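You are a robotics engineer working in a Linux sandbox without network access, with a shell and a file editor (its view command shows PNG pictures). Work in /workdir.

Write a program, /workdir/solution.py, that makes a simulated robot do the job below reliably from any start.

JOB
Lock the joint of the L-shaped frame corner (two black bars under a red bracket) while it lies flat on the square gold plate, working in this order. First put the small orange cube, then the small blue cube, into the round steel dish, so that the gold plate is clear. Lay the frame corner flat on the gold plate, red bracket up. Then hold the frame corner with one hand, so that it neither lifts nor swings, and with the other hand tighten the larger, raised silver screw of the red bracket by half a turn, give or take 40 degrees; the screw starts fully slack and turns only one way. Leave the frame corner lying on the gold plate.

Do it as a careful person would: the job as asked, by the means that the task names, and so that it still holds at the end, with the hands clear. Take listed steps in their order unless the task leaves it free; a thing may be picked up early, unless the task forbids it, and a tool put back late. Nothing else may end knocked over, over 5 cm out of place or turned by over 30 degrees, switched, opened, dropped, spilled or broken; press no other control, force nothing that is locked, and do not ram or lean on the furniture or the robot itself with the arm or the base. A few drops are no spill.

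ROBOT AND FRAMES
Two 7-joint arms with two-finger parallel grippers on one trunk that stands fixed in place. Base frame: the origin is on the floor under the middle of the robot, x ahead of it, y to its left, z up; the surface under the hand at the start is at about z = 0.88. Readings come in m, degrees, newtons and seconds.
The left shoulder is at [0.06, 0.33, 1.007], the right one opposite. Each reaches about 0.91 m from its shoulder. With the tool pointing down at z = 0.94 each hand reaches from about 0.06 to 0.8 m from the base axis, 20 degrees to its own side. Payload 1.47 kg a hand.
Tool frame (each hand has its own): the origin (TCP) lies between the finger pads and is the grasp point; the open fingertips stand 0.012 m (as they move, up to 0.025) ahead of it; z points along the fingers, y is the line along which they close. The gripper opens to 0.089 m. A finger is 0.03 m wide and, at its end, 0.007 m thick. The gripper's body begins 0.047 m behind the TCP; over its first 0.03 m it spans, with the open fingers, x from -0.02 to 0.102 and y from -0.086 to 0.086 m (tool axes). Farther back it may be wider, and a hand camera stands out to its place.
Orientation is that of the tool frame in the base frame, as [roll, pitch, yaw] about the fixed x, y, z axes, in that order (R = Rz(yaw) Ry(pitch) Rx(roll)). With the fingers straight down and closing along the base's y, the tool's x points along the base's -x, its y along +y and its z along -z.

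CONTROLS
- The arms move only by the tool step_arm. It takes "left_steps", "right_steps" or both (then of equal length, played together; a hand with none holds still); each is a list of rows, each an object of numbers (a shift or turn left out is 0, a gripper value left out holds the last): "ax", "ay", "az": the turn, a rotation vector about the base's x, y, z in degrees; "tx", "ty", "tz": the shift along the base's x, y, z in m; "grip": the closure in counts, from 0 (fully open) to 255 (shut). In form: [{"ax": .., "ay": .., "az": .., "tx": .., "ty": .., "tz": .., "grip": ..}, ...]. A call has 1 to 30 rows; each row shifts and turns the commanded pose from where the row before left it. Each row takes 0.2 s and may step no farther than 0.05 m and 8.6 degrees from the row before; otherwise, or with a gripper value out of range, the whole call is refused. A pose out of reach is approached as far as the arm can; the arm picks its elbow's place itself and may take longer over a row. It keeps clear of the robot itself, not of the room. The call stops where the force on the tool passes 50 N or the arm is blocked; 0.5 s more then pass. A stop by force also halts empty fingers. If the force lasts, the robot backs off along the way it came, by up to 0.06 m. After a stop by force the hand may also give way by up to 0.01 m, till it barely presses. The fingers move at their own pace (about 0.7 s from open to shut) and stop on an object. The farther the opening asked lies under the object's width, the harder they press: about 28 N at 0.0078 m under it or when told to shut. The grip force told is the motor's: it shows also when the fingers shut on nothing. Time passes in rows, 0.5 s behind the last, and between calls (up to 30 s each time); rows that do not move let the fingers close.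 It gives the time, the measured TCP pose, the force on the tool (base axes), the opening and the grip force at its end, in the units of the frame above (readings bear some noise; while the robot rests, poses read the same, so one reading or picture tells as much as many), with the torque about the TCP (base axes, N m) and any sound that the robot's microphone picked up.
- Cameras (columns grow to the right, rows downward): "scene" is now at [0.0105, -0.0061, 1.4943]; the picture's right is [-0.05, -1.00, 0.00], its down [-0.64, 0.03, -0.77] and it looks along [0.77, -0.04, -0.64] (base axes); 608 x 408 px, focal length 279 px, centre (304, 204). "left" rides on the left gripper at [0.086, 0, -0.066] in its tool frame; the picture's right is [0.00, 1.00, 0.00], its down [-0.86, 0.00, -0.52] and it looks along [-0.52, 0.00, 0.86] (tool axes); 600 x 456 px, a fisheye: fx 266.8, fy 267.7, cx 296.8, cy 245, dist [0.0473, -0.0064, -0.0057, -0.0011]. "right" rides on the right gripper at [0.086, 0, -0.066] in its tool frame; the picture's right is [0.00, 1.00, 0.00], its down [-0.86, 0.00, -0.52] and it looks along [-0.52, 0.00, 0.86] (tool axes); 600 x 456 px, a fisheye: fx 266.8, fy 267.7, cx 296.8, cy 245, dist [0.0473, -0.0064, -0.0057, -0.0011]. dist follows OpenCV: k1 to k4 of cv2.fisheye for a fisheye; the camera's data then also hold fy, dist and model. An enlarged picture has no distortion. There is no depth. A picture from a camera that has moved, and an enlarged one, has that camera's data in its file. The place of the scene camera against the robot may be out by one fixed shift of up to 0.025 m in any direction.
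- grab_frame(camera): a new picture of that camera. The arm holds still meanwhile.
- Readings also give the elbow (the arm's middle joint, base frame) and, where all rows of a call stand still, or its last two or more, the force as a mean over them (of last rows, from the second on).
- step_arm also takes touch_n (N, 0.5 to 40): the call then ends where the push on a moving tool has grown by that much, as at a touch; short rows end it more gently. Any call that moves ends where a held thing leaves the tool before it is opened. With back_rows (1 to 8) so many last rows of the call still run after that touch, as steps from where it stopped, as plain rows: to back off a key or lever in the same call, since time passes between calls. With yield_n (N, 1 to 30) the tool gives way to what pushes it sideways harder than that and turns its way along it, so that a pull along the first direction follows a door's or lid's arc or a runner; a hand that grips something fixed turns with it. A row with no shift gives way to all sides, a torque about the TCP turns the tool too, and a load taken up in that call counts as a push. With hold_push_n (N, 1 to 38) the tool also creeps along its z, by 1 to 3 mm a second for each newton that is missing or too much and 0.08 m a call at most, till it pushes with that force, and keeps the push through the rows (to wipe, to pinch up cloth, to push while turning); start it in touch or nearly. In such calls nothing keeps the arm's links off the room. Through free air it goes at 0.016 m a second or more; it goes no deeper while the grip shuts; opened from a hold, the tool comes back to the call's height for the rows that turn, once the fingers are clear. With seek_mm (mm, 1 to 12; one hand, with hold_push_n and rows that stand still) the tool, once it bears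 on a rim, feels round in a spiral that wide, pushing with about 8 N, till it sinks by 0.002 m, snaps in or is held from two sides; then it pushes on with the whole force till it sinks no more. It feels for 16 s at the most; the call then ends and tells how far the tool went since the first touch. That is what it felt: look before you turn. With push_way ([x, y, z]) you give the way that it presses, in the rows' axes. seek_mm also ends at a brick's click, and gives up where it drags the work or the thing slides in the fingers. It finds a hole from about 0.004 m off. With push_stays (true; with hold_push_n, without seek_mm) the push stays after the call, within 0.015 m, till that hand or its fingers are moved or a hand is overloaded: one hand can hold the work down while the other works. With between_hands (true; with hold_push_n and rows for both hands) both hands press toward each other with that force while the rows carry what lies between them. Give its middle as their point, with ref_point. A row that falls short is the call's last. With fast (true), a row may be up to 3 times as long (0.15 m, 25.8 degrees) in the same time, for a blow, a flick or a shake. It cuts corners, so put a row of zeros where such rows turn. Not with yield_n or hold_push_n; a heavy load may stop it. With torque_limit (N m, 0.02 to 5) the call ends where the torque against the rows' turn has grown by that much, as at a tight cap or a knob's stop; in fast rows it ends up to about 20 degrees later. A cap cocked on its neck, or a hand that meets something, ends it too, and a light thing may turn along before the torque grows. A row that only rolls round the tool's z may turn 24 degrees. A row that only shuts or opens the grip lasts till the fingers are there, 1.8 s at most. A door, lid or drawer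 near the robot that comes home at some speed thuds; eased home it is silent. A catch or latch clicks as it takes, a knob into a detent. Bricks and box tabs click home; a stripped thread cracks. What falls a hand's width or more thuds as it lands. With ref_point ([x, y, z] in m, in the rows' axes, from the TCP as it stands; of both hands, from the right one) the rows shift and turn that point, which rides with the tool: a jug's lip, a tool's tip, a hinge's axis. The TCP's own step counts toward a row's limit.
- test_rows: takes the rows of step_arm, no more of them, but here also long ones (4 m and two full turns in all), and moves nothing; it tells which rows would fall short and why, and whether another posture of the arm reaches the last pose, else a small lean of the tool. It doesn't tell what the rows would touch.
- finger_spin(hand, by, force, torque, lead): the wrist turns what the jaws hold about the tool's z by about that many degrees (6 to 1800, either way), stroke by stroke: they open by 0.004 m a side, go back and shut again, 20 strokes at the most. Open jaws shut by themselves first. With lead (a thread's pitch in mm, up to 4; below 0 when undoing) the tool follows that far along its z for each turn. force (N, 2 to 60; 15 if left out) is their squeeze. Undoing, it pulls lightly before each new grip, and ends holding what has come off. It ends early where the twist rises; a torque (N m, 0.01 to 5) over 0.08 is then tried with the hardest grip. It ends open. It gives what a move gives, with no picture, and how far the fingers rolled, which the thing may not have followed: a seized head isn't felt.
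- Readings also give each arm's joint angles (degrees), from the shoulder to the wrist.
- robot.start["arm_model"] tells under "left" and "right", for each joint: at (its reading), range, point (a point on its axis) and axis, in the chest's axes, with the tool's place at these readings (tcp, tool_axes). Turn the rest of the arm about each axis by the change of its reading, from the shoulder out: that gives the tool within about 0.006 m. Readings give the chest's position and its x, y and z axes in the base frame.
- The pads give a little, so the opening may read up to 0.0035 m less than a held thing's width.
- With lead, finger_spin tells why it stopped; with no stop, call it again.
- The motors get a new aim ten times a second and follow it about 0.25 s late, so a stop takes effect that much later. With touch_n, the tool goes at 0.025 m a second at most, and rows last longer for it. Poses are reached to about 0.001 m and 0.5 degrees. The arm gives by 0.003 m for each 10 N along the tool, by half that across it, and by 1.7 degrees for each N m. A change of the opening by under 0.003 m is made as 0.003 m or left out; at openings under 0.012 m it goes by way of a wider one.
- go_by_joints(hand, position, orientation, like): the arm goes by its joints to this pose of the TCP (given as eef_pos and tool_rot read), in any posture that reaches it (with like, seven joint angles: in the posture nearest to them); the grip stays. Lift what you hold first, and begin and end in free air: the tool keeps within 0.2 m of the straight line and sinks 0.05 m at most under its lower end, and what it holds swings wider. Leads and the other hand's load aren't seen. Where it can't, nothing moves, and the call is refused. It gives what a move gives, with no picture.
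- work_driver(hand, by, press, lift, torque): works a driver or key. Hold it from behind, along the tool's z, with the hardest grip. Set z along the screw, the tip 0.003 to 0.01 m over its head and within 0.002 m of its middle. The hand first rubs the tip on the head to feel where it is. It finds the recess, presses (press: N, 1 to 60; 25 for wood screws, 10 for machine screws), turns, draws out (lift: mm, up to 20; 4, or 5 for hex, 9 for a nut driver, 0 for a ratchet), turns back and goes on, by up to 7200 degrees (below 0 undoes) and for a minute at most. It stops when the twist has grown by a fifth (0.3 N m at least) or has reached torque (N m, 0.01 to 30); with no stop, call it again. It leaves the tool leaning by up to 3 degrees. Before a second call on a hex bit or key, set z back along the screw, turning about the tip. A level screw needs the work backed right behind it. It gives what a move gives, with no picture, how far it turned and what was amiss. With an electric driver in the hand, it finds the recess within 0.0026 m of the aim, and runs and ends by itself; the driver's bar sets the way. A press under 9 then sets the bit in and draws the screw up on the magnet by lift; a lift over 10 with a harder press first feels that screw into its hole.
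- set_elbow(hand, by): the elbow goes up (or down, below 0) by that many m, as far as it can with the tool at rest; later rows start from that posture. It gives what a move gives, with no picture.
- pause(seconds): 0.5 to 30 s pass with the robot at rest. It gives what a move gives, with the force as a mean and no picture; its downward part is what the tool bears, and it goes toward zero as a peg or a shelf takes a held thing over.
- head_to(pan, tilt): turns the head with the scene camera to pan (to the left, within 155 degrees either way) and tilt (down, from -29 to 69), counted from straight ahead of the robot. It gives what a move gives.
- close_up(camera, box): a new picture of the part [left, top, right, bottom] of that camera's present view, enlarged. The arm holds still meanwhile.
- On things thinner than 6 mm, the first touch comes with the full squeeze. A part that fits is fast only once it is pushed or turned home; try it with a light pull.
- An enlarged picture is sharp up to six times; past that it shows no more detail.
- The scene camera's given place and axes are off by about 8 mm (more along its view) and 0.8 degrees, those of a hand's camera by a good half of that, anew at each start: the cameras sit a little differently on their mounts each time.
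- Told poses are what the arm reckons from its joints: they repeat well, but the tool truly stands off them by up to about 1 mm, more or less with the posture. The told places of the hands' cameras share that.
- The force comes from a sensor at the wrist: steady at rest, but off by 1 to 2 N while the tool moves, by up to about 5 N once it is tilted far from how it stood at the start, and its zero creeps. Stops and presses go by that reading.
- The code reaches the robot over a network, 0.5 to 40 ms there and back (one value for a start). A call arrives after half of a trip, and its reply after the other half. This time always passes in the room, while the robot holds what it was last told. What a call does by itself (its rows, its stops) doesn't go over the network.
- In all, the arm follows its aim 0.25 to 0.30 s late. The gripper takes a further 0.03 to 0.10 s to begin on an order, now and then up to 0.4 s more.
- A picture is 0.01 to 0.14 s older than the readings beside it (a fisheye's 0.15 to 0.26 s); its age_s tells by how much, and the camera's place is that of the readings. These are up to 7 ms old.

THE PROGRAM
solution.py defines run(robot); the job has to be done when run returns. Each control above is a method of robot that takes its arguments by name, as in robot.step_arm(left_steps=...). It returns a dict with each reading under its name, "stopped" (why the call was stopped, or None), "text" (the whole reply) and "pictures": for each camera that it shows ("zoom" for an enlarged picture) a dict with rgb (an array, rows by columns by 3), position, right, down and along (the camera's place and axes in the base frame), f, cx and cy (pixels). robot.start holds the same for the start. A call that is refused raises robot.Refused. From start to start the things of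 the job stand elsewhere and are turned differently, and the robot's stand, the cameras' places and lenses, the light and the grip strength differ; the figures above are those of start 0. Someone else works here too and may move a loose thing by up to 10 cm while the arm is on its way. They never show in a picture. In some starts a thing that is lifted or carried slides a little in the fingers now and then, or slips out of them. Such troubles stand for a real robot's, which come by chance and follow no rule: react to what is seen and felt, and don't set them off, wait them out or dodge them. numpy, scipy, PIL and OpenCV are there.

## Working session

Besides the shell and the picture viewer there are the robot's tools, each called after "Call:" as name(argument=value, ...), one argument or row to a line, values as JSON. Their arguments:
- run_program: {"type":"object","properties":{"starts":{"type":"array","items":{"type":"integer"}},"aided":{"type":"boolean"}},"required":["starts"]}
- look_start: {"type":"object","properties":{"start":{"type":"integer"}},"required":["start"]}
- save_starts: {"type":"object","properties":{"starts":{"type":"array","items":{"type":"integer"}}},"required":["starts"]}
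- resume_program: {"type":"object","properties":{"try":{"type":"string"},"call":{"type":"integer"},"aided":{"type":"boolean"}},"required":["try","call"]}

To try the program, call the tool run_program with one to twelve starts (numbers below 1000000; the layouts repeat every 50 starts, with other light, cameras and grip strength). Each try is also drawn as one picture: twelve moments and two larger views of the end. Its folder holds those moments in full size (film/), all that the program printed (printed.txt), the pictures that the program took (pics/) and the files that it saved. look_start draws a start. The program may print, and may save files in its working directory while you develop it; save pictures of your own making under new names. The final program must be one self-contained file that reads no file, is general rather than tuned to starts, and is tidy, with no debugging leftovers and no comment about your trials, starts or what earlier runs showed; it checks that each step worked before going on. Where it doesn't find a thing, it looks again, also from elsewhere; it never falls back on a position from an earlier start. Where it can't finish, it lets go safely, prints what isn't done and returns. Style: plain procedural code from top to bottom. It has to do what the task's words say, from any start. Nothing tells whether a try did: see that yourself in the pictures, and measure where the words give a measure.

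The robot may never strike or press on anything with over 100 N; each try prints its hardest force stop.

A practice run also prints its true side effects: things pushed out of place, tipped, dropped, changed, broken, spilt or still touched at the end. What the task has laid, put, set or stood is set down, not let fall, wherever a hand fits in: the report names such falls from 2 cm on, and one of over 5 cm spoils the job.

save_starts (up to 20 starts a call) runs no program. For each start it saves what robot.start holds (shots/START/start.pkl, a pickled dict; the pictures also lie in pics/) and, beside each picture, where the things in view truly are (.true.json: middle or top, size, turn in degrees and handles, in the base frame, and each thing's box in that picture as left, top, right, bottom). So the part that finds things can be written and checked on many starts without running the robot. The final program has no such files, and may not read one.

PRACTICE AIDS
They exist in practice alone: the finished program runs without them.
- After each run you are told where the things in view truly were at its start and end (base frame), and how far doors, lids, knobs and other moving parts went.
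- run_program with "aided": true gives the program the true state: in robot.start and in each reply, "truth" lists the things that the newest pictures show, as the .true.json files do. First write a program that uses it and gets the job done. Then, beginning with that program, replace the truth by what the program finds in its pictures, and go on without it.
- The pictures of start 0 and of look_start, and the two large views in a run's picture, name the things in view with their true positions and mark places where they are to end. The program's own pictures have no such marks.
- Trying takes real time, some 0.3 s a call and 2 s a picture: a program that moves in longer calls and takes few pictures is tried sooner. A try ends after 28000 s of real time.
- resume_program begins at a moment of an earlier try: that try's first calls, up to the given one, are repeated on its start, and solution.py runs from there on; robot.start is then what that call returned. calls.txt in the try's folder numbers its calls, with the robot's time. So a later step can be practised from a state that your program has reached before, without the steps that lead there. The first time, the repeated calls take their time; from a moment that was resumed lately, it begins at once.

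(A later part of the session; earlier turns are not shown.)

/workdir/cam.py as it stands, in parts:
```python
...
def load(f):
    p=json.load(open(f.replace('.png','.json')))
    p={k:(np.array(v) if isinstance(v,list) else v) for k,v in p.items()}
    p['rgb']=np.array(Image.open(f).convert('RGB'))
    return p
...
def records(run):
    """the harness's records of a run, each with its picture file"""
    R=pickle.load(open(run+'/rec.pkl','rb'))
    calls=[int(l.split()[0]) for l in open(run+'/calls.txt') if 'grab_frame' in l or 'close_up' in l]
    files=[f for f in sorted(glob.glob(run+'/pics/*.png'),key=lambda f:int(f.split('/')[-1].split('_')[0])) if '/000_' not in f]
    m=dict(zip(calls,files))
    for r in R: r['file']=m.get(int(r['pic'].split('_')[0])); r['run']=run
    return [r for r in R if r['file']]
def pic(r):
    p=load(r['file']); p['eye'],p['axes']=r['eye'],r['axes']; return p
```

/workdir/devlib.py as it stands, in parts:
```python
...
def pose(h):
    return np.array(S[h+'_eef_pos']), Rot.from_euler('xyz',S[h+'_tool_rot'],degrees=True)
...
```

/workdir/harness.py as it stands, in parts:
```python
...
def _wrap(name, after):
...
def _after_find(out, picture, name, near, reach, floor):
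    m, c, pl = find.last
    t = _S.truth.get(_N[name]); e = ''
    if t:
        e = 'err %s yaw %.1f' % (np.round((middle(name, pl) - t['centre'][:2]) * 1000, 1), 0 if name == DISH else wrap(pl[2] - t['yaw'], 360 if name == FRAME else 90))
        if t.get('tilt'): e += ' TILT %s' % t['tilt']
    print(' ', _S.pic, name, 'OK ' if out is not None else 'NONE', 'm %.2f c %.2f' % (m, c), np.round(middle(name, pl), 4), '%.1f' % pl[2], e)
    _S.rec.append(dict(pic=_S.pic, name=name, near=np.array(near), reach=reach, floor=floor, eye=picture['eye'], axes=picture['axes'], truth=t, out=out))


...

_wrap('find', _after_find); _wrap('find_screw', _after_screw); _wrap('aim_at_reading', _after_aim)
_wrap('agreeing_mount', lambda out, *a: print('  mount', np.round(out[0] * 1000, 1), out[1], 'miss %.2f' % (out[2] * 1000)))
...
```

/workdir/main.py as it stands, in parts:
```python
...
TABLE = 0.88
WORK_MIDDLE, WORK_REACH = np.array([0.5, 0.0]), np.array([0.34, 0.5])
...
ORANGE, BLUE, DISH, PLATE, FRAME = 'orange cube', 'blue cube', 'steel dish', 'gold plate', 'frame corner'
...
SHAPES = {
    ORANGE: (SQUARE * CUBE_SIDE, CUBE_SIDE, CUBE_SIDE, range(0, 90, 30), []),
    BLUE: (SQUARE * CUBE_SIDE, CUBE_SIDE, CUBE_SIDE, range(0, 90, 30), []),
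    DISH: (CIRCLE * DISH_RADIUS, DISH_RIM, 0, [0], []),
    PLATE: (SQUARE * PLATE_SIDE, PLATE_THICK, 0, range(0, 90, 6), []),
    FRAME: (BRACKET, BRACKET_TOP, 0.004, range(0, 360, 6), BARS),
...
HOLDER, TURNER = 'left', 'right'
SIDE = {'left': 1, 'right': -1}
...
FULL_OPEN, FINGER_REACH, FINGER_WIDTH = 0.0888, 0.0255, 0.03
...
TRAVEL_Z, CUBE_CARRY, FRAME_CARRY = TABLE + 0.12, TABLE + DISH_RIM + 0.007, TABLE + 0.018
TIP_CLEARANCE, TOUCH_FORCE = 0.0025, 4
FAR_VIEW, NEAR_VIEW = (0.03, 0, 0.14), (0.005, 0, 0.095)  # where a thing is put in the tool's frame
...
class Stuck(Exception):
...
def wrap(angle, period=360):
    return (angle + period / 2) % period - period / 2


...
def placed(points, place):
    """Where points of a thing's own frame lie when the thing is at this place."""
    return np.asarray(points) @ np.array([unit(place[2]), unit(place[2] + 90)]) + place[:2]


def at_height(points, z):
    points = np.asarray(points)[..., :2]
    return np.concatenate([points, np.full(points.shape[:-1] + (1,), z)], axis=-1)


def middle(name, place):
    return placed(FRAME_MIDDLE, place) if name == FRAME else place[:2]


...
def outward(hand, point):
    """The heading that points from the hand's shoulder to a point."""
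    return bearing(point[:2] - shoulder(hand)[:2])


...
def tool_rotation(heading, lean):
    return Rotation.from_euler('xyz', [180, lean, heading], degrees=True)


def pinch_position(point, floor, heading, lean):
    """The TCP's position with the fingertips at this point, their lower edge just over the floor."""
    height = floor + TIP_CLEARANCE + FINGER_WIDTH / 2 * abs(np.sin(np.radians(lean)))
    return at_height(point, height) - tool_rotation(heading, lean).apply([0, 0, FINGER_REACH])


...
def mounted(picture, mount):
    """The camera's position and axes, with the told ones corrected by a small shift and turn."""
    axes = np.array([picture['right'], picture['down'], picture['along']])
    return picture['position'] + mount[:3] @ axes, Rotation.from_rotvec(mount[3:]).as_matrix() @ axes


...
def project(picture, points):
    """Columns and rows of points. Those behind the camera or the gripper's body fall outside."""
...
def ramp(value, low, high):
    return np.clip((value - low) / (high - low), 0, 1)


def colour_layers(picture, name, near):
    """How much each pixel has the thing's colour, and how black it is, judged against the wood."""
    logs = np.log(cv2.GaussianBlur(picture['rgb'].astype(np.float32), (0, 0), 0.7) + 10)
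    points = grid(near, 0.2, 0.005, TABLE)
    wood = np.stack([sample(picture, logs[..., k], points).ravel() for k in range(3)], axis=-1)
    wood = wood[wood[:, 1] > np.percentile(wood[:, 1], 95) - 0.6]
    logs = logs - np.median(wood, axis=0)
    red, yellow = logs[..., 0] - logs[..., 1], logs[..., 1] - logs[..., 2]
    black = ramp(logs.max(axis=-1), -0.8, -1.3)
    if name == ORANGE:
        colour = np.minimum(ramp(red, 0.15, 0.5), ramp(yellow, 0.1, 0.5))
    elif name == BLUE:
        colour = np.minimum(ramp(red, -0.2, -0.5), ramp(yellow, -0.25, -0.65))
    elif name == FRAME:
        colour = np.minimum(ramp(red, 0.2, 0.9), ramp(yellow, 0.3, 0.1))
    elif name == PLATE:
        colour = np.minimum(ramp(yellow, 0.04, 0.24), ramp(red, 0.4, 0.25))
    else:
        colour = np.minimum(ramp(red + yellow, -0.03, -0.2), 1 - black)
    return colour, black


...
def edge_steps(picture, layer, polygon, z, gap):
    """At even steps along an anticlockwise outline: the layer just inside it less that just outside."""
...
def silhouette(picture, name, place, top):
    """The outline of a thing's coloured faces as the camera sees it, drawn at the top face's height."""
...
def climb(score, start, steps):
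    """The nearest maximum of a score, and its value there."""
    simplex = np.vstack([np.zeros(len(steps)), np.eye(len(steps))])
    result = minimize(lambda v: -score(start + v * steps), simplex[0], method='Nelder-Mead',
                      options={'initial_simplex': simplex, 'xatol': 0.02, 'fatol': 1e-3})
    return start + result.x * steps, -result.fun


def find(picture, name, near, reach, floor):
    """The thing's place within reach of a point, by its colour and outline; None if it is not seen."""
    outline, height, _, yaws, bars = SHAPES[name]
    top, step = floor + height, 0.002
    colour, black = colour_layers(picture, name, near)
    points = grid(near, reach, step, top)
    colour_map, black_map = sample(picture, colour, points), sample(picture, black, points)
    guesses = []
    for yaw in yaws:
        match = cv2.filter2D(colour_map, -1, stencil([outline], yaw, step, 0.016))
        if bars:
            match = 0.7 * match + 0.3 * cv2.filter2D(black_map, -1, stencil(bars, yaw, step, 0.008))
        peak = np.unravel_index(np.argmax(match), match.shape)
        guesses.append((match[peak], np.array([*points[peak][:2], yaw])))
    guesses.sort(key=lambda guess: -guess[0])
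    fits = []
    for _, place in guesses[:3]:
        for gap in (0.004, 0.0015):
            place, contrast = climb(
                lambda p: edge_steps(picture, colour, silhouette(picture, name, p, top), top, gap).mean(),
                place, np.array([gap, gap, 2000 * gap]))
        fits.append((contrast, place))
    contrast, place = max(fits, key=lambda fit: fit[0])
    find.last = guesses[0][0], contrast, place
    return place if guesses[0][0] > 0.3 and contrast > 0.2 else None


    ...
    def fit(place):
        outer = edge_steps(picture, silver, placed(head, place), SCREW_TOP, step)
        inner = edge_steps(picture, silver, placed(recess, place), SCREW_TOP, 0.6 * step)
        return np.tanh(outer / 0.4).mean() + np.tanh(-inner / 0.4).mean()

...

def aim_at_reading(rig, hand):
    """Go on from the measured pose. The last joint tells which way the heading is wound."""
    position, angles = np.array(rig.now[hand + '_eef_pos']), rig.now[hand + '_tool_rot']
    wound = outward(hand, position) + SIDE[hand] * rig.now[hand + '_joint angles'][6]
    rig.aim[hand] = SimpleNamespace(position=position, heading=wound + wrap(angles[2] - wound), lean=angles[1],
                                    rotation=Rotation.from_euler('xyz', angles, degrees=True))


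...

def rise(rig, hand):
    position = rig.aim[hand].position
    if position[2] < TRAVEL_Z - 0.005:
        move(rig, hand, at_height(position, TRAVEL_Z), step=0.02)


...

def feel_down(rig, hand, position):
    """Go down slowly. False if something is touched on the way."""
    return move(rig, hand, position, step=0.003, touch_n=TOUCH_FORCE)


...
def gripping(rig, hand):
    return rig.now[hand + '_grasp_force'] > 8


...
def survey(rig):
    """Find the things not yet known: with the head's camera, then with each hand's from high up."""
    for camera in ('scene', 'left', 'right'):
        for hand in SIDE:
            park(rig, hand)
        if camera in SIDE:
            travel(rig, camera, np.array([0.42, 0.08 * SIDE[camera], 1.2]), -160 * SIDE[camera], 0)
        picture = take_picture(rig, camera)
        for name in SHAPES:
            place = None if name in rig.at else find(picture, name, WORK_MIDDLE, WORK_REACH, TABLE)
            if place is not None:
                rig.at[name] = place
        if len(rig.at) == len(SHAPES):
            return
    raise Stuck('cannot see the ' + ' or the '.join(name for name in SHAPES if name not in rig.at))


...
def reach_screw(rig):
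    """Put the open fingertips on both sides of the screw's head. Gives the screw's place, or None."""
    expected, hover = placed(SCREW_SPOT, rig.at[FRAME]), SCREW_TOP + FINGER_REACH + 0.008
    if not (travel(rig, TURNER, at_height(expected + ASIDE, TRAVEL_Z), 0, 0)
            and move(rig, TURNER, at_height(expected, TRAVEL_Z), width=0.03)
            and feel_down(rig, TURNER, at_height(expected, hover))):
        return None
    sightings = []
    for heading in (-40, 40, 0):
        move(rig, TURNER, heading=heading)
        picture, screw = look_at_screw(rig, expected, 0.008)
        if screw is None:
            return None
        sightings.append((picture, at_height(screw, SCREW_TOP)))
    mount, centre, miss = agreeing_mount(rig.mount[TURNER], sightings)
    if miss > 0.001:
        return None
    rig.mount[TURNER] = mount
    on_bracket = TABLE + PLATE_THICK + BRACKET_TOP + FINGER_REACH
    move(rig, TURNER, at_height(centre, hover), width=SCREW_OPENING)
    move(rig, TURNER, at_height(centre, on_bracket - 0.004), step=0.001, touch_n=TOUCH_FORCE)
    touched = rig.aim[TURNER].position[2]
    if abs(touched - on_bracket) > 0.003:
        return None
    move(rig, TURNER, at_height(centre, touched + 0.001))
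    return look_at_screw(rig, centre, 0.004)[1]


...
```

Call:
resume_program(
  try="009_start0",
  call=160,
  aided=true,
)

```text
start 0: the program ran to its end; ended at 284 s after 16 calls; force stops 0; side effects: frame corner is still touched; picture: runs/010_start0/film.png
truly, at the start (base frame, m): orange test cube middle [0.47, 0.02, 0.891], turned -90.0 degrees; steel parts dish middle [0.653, -0.011, 0.901], turned 167.0 degrees; blue test cube middle [0.43, 0.08, 0.891], turned -90.0 degrees; frame corner middle [0.441, -0.29, 0.889], turned 124.0 degrees; gold build plate top [0.45, 0.05, 0.881], turned -90.0 degrees; gold build plate middle [0.45, 0.05, 0.881], turned -90.0 degrees; spares case latch middle [0.606, -0.28, 0.965], slid to 0.0 (shut 0.0, open 0.026); spares case lid middle [0.666, -0.323, 0.977], turned to -0.0 degrees (shut 0.0, open 96.0); spares case middle [0.664, -0.321, 0.924], turned -125.0 degrees
truly, at the end (base frame, m): orange test cube middle [0.675, -0.024, 0.904], turned -120.0 degrees; steel parts dish middle [0.653, -0.011, 0.901], turned 167.0 degrees; blue test cube middle [0.63, 0.002, 0.904], turned -175.0 degrees; frame corner middle [0.448, 0.052, 0.891], turned 180.0 degrees; gold build plate top [0.45, 0.05, 0.881], turned -90.0 degrees; frame corner screw middle [0.47, 0.083, 0.903], turned to 0.0 degrees (shut 0.0, open 1440.0); gold build plate middle [0.45, 0.05, 0.881], turned -90.0 degrees; white test cube middle [0.788, -0.01, 0.89], turned -65.0 degrees; spares case latch middle [0.606, -0.28, 0.965], slid to 0.0 (shut 0.0, open 0.026); filament dryer cord middle [0.859, 0.141, 0.891]; glass wash jar middle [0.59, 0.47, 0.925], turned -90.0 degrees; filament dryer dial middle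 [0.804, 0.33, 0.923], turned to 0.0 degrees (shut 0.0, open 180.0); spares case middle [0.664, -0.321, 0.924], turned -125.0 degrees; filament dryer plug middle [0.912, 0.17, 0.925], turned 0.0 degrees
truly, parts that move: spares case latch slides from 0 (shut) to 26 (open) mm: 0 at the start, 0 to 0 on the way, 0 at the end; spares case lid turns from 0 (shut) to 96 (open) degrees: -0 at the start, -0 to -0 on the way, -0 at the end; filament dryer dial turns from 0 (shut) to 180 (open) degrees: 0 at the start, 0 to 0 on the way, 0 at the end; printer door turns from 0 (shut) to 100 (open) degrees: 57.1 at the start, 57.1 to 57.1 on the way, 57.1 at the end; printer menu dial turns from 0 (shut) to 240 (open) degrees: 0 at the start, 0 to 0 on the way, 0 at the end; frame corner screw turns from 0 (shut) to 1440 (open) degrees: 0 at the start, 0 to 0 on the way, 0 at the end
start [0.4716, 0.0818, 0.9394] [-0.6, 0.5, -0.3] 0.018 L [0.3907, 0.0829, 0.9132] [-0.4, 0.3, 3.4] [0.0, -0.04, -0.04] 
0.929 [0.4716, 0.0819, 0.9294] [-0.6, 0.6, -0.2] 0.018 L [0.3907, 0.0829, 0.9132] [-0.5, 0.2, 3.6] [0.02, -0.06, -0.05] 
0.927 [0.4711, 0.0819, 0.9266] [-0.5, 0.7, 0.1] 0.018 L [0.3907, 0.0829, 0.9132] [-0.5, 0.2, 3.5] [0.01, -0.04, -0.03] 
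0.926 [0.4714, 0.082, 0.9262] [-0.4, 0.7, -0.1] 0.018 L [0.3907, 0.0829, 0.9132] [-0.3, 0.2, 3.3] [0.02, -0.04, -0.03] 
0.925 [0.4714, 0.082, 0.9261] [-0.4, 0.9, 0.1] 0.018 L [0.3907, 0.0829, 0.9132] [-0.4, 0.3, 3.5] [0.0, -0.04, -0.05] 
0.924 [0.4717, 0.0822, 0.9249] [-1.2, 0.7, 1.7] 0.018 L [0.3907, 0.0832, 0.9127] [-0.2, 0.0, 3.1] [0.0, 0.07, -0.04] 
0.923 [0.4718, 0.0823, 0.9248] [-1.5, 0.1, 3.4] 0.018 L [0.391, 0.0831, 0.9127] [0.0, 0.5, 1.9] [-0.01, 0.02, -0.04] 
0.922 [0.4718, 0.0824, 0.9248] [-2.1, -0.4, 5.1] 0.018 L [0.391, 0.0831, 0.9127] [0.1, 0.8, 1.8] [-0.01, 0.02, -0.04] 
0.921 [0.4719, 0.0824, 0.9248] [-2.0, -0.3, 5.0] 0.018 L [0.3911, 0.0831, 0.9127] [0.2, 0.9, 1.8] [0.0, 0.02, -0.04] 
(0.001, 4) [0.472, 0.0823, 0.9252] [-0.3, 0.7, 1.0] 0.018 L [0.391, 0.0831, 0.9126] [-0.6, 0.5, 1.5] [0.0, 0.02, -0.03] stopped in row 19 (right hand): the forc
(0.001, 2.5) [0.4714, 0.0819, 0.9251] [-0.4, 0.8, 0.4] 0.018 L [0.391, 0.0831, 0.9125] [-0.5, 0.4, 1.2] [-0.01, 0.03, -0.04] stopped in row 16 (right hand): the forc
(0.002, 4) [0.4711, 0.0815, 0.925] [-0.7, 0.0, 0.8] 0.018 L [0.391, 0.0831, 0.9124] [-0.5, 0.7, 0.8] [-0.03, 0.04, -0.04] stopped in row 10 (right hand): the forc
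(0.002, 2.5) [0.4721, 0.0821, 0.925] [-0.5, 0.4, 0.6] 0.018 L [0.3909, 0.0832, 0.9119] [-0.3, 0.7, 0.4] [-0.02, 0.05, -0.03] stopped in row 10 (right hand): the forc
```

```bash
cd /workdir; python3 - <<'EOF'
import re
s=open('main.py').read()
a=s.index('def aim_at_reading'); b=s.index('def rise(')
s=s[:a]+'''def pose(rig, hand):
    """The hand's measured pose. The last joint tells which way the heading is wound."""
    position, angles = np.array(rig.now[hand + '_eef_pos']), rig.now[hand + '_tool_rot']
    wound = outward(hand, position) + SIDE[hand] * rig.now[hand + '_joint angles'][6]
    return SimpleNamespace(position=position, heading=wound + wrap(angles[2] - wound), lean=angles[1],
                           rotation=Rotation.from_euler('xyz', angles, degrees=True))


def closure(width):
    return int(np.clip(255 * (1 - width / FULL_OPEN), 0, 255))


def move(rig, hand, position=None, heading=None, lean=None, width=None, step=0.035, **guard):
    """Go straight to a pose; what is left out stays. False if the hand is stopped or falls short."""
    start = pose(rig, hand)
    shift = np.zeros(3) if position is None else position - start.position
    turn = 0 if heading is None else heading - start.heading
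    tilt = 0 if lean is None else lean - start.lean
    count = 1 + int(max(np.linalg.norm(shift) / step, np.hypot(turn, tilt) / 7))
    rows, last = [], start.rotation
    for share in np.arange(1, count + 1) / count:
        rotation = tool_rotation(start.heading + share * turn, start.lean + share * tilt)
        twist = (rotation * last.inv()).as_rotvec(degrees=True)
        rows.append(dict(zip(('tx', 'ty', 'tz', 'ax', 'ay', 'az'), np.r_[shift / count, twist].tolist())))
        last = rotation
    if width is not None:
        rows[0]['grip'] = closure(width)
    for first in range(0, count, 30):
        rig.now.update(rig.robot.step_arm(**{hand + '_steps': rows[first:first + 30]}, **guard))
        if rig.now['stopped'] or 'out of reach' in rig.now['text']:
            return False
    return np.linalg.norm(pose(rig, hand).position - start.position - shift) < 0.005


'''+s[b:]
s=s.replace("    for hand in SIDE:\n        aim_at_reading(rig, hand)\n","").replace("        aim_at_reading(rig, hand)\n","").replace("aim={}, ","")
s=re.sub(r'rig\.aim\[(\w+)\]',r'pose(rig, \1)',s)
s=s.replace('''    aim = pose(rig, hand)
    lowest = pinch_position(aim.position, TABLE - 0.003, aim.heading, aim.lean)[2]
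    if gripping(rig, hand) and rig.now[hand + '_gripper_width'] > 0.004:
        move(rig, hand, at_height(aim.position, lowest), step=0.002, touch_n=TOUCH_FORCE)
    return TABLE - 0.003 + pose(rig, hand).position[2] - lowest
''','''    start = pose(rig, hand)
    on_table = pinch_position(start.position, TABLE, start.heading, start.lean)[2]
    if gripping(rig, hand) and rig.now[hand + '_gripper_width'] > 0.004:
        feel_down(rig, hand, at_height(start.position, on_table - 0.008), 0.002)
    return TABLE + pose(rig, hand).position[2] - on_table
''')
s=s.replace('''def feel_down(rig, hand, position):
    """Go down slowly. False if something is touched on the way."""
    return move(rig, hand, position, step=0.003, touch_n=TOUCH_FORCE)''','''def feel_down(rig, hand, position, step=0.003):
    """Go down slowly. False if something is touched on the way."""
    return move(rig, hand, position, step=step, touch_n=TOUCH_FORCE)''')
s=s.replace("    move(rig, TURNER, at_height(centre, on_bracket - 0.004), step=0.001, touch_n=TOUCH_FORCE)","    feel_down(rig, TURNER, at_height(centre, on_bracket - 0.007), 0.001)")
s=s.replace("TIP_CLEARANCE, TOUCH_FORCE = 0.0025, 4","TIP_CLEARANCE, TOUCH_FORCE = 0.0025, 3")
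s=s.replace("colour = np.minimum(ramp(red, 0.15, 0.5), ramp(yellow, 0.1, 0.5))","colour = np.minimum(ramp(red, 0.15, 0.4), ramp(yellow, -0.1, 0.15))")
s=s.replace("colour = np.minimum(ramp(red, -0.2, -0.5), ramp(yellow, -0.25, -0.65))","colour = np.minimum(ramp(red, -0.15, -0.35), ramp(yellow, -0.25, -0.5))")
s=s.replace('''    fits = []
    for _, place in guesses[:3]:
        for gap in (0.004, 0.0015):
            place, contrast = climb(
                lambda p: edge_steps(picture, colour, silhouette(picture, name, p, top), top, gap).mean(),
                place, np.array([gap, gap, 2000 * gap]))
        fits.append((contrast, place))
    contrast, place = max(fits, key=lambda fit: fit[0])
    find.last = guesses[0][0], contrast, place
    return place if guesses[0][0] > 0.3 and contrast > 0.2 else None
''','''    channels = np.moveaxis(picture['rgb'], -1, 0).astype(np.float32)

    def contrast(place):
        return edge_steps(picture, colour, silhouette(picture, name, place, top), top, 0.004).mean()

    def sharpness(place):
        outlines = placed(outline, place), silhouette(picture, name, place, top)
        steps = [[edge_steps(picture, channel, o, top, 0.0008) for o in outlines] for channel in channels]
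        return np.sqrt(np.linalg.norm(steps, axis=0)).mean()

    fits = [climb(contrast, place, np.array([0.004, 0.004, 8])) for _, place in guesses[:3]]
    place, quality = max(fits, key=lambda fit: fit[1])
    if depth:
        place = climb(sharpness, place, np.array([0.001, 0.001, 3]))[0]
    find.last = guesses[0][0], quality, place
    return place if guesses[0][0] > 0.3 and quality > 0.3 else None
''').replace("    outline, height, _, yaws, bars = SHAPES[name]","    outline, height, depth, yaws, bars = SHAPES[name]")
open('main.py','w').write(s)
h=open('harness.py').read()
h=re.sub(r'rig\.aim\[(\w+)\]',r'pose(rig, \1)',h).replace("_wrap('aim_at_reading', _after_aim)","_wrap('pose', _after_aim)")
open('harness.py','w').write(h)
EOF
cat > refit.py <<'EOF'
import sys,time
from main import *
from cam import *
import main
np.set_printoptions(precision=2,suppress=True,linewidth=200)
res={}
verbose='-v' in sys.argv
for run in [a for a in sys.argv[1:] if a[0]!='-']:
    for r in records(run):
        if r['name']=='screw': continue
        p=pic(r); t0=time.time(); out=main.find(p,r['name'],r['near'],r['reach'],r['floor']); m,c,pl=find.last
        t=r['truth']; n=r['name']
        e=(middle(n,pl)-t['centre'][:2])*1000 if t else np.array([np.nan]*2)
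        ey=wrap(pl[2]-t['yaw'],360 if n==FRAME else 90) if t and n!=DISH and not t.get('tilt') else 0
        if verbose: print(r['pic'],n,'m %.2f c %.2f'%(m,c),e,'%.1f'%ey,'%.2fs'%(time.time()-t0))
        res.setdefault((n,r['pic'].endswith('scene')),[]).append((m,c,np.hypot(*e),ey,run[5:]+':'+r['pic']))
for k,v in sorted(res.items()):
    a=np.array([x[:4] for x in v]); ok=a[:,2]<(80 if k[1] else 15)
    if ok.any(): print(k,'n',ok.sum(),'m',np.percentile(a[ok,0],[0,10,50]),'c',np.percentile(a[ok,1],[0,10,50]),'err',np.percentile(a[ok,2],[50,90,100]),'yaw',np.percentile(np.abs(a[ok,3]),[50,90,100]))
    if (~ok).any(): print('    other',[(x[4],*np.round(x[:3],2).tolist()) for x,o in zip(v,ok) if not o and x[0]>0.2][:12])
EOF
python3 refit.py runs/009_start0 -v | head -42; python3 tv.py
```

```text
005_scene orange cube m 0.80 c 0.88 [41.3  16.35] -0.1 0.12s
005_scene blue cube m 0.81 c 0.75 [38.   19.03] -0.1 0.12s
005_scene steel dish m 0.64 c 0.33 [67.65  9.75] 0.0 0.06s
005_scene gold plate m 0.39 c 0.59 [nan nan] 0.0 0.17s
005_scene frame corner m 0.75 c 0.70 [42.24 -7.42] 1.4 0.89s
008_left steel dish m 0.75 c 0.67 [1.67 1.62] 0.0 0.06s
011_left orange cube m 0.86 c 0.96 [0.32 1.64] -1.7 0.09s
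014_left orange cube m 0.91 c 0.97 [-0.4  2.3] -0.5 0.08s
017_left orange cube m 0.92 c 0.98 [2.23 1.56] 0.0 0.10s
020_left orange cube m 0.93 c 0.98 [ 0.6  -1.59] -0.0 0.08s
023_left orange cube m 0.85 c 0.99 [-0.48 -2.27] 0.3 0.08s
027_right orange cube m 0.89 c 0.98 [3.67 1.41] -0.2 0.09s
030_right orange cube m 0.90 c 0.98 [3.7  1.06] 0.3 0.10s
033_right orange cube m 0.94 c 0.97 [-1.75  2.91] -0.1 0.09s
036_right orange cube m 0.93 c 0.97 [ 3.04 -4.36] -0.8 0.09s
039_right orange cube m 0.84 c 0.99 [ 1.7  -3.03] 0.2 0.09s
043_left steel dish m 0.89 c 0.94 [0.87 0.11] 0.0 0.03s
046_left orange cube m 0.91 c 0.97 [1.64 0.18] -0.4 0.09s
049_left orange cube m 0.89 c 1.00 [1.92 0.03] 0.1 0.11s
056_left steel dish m 0.76 c 0.75 [-0.61 -0.01] 0.0 0.03s
056_left blue cube m 0.00 c 0.00 [-104.47 -122.32] 0.0 0.06s
063_left steel dish m 0.80 c 0.82 [ 1.53 -0.32] 0.0 0.03s
066_left orange cube m 0.83 c 0.99 [1.82 0.33] 0.3 0.10s
069_left steel dish m 0.80 c 0.81 [ 1.68 -0.04] 0.0 0.03s
072_left blue cube m 0.75 c 0.75 [ 2.36 -0.1 ] -0.1 0.11s
075_left blue cube m 0.74 c 0.96 [2.32 0.23] -0.4 0.10s
085_left steel dish m 0.79 c 0.79 [ 1.69 -0.08] 0.0 0.04s
088_left blue cube m 0.76 c 0.74 [ 1.82 -0.52] 0.0 0.10s
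091_left blue cube m 0.73 c 0.87 [2.07 0.23] 0.0 0.10s
094_left blue cube m 0.72 c 0.96 [ 2.11 -0.21] 0.0 0.10s
101_left steel dish m 0.74 c 0.82 [ 2.15 -0.53] 0.0 0.04s
101_left orange cube m 0.82 c 1.00 [1.46 0.67] 0.4 0.10s
108_left steel dish m 0.83 c 0.88 [ 1.53 -0.22] 0.0 0.03s
111_left blue cube m 0.78 c 0.98 [2.85 0.21] 0.0 0.10s
114_left gold plate m 0.67 c 0.94 [ 1.66 -1.12] 0.6 0.08s
118_right frame corner m 0.62 c 0.98 [ 1.36 -0.1 ] -0.5 0.31s
121_right frame corner m 0.60 c 0.96 [ 1.11 -1.85] 0.2 0.30s
137_left gold plate m 0.44 c 0.66 [ 1.87 -0.22] 0.6 0.08s
140_left frame corner m 0.65 c 0.92 [ 2.28 -1.04] 0.7 0.29s
143_left frame corner m 0.70 c 0.95 [ 0.97 -0.48] 0.4 0.30s
169_left gold plate m 0.44 c 0.66 [ 1.29 -0.51] 0.4 0.08s
172_left frame corner m 0.65 c 0.92 [ 2.12 -0.27] 0.5 0.31s
('blue cube', 'left') n ok 20 match [0.74 0.83] contr [0.71 0.88] err [4.29 7.57] yaw 3.0 t 0.14
('blue cube', 'right') n ok 20 match [0.81 0.88] contr [0.57 0.78] err [ 3.89 12.25] yaw 3.5 t 0.15
('blue cube', 'scene') n ok 20 match [0.72 0.77] contr [0.53 0.65] err [21.88 42.16] yaw 3.7 t 0.13
('frame corner', 'left') n ok 20 match [0.67 0.74] contr [0.76 0.89] err [ 5.82 13.66] yaw 1.9 t 1.02
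('frame corner', 'right') n ok 20 match [0.59 0.74] contr [0.88 0.92] err [ 3.46 11.24] yaw 1.4 t 1.0
('frame corner', 'scene') n ok 20 match [0.59 0.75] contr [0.58 0.76] err [20.12 38.3 ] yaw 2.3 t 1.0
('gold plate', 'left') n ok 20 match [0.52 0.61] contr [0.83 0.98] err [4.61 8.29] yaw 0.8 t 0.2
('gold plate', 'right') n ok 20 match [0.36 0.53] contr [0.54 0.82] err [ 4.08 10.7 ] yaw 0.8 t 0.19
('gold plate', 'scene') n ok 20 match [0.41 0.5 ] contr [0.58 0.8 ] err [21.98 41.03] yaw 1.6 t 0.19
('orange cube', 'left') n ok 20 match [0.86 0.89] contr [0.94 0.96] err [5.08 8.74] yaw 2.2 t 0.14
('orange cube', 'right') n ok 20 match [0.86 0.88] contr [0.95 0.98] err [ 3.62 10.38] yaw 5.8 t 0.15
('orange cube', 'scene') n ok 20 match [0.77 0.79] contr [0.79 0.89] err [23.26 41.24] yaw 6.2 t 0.13
('steel dish', 'left') n ok 20 match [0.62 0.77] contr [0.45 0.64] err [ 4.04 11.62] yaw 0.0 t 0.06
('steel dish', 'right') n ok 11 match [0.54 0.67] contr [0.35 0.53] err [ 5.07 11.54] yaw 0.0 t 0.06
    bad [(0.0, 0.51, 0.14, 450.03), (1.0, 0.76, 0.37, 587.43), (2.0, 0.73, 0.5, 542.3), (4.0, 0.64, 0.35, 542.49), (6.0, 0.63, 0.18, 299.69), (9.0, 0.43, 0.33, 466.63), (12.0, 0.43, 0.26, 460.99), (17.0, 0.51, 0.15, 399.65), (19.0, 0.74, 0.46, 533.36)]
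('steel dish', 'scene') n ok 19 match [0.62 0.73] contr [0.32 0.47] err [26.3  45.96] yaw 0.0 t 0.06
    bad [(0.0, 0.6, 0.31, 62.79)]
```

```bash
cd /workdir; cat main.py harness.py > solution.py; python3 - <<'EOF'
import pickle
from main import *
from PIL import Image
ims=[]
for s in (1,2,19,9):
    d=pickle.load(open(f'shots/{s}/start.pkl','rb'))
    p=dict(d['pictures']['right']); p['eye'],p['axes']=mounted(p,np.zeros(6))
    find(p,DISH,WORK_MIDDLE,WORK_REACH,TABLE); print(find.last)
    c,r=project(p,at_height(placed(SHAPES[DISH][0],find.last[2]),0.922))
    im=p['rgb'].copy()
    for a,b in zip(c,r): cv2.circle(im,(int(a),int(b)),2,(0,255,0),-1)
    ims.append(im)
Image.fromarray(np.vstack([np.hstack(ims[:2]),np.hstack(ims[2:])])).save('/tmp/l.png')
EOF
```

```text
(np.float32(0.7563763), np.float64(0.37115129828453064), array([0.71442195, 0.50095326, 2.09732939]))
(np.float32(0.7295023), np.float64(0.4969310462474823), array([  0.66573435,   0.50760372, -11.32315284]))
(np.float32(0.73695356), np.float64(0.4618884325027466), array([ 0.69670891,  0.5010923 , -3.32504533]))
(np.float32(0.43309492), np.float64(0.3345550000667572), array([ 0.70339981,  0.4842131 , -2.67784567]))
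```

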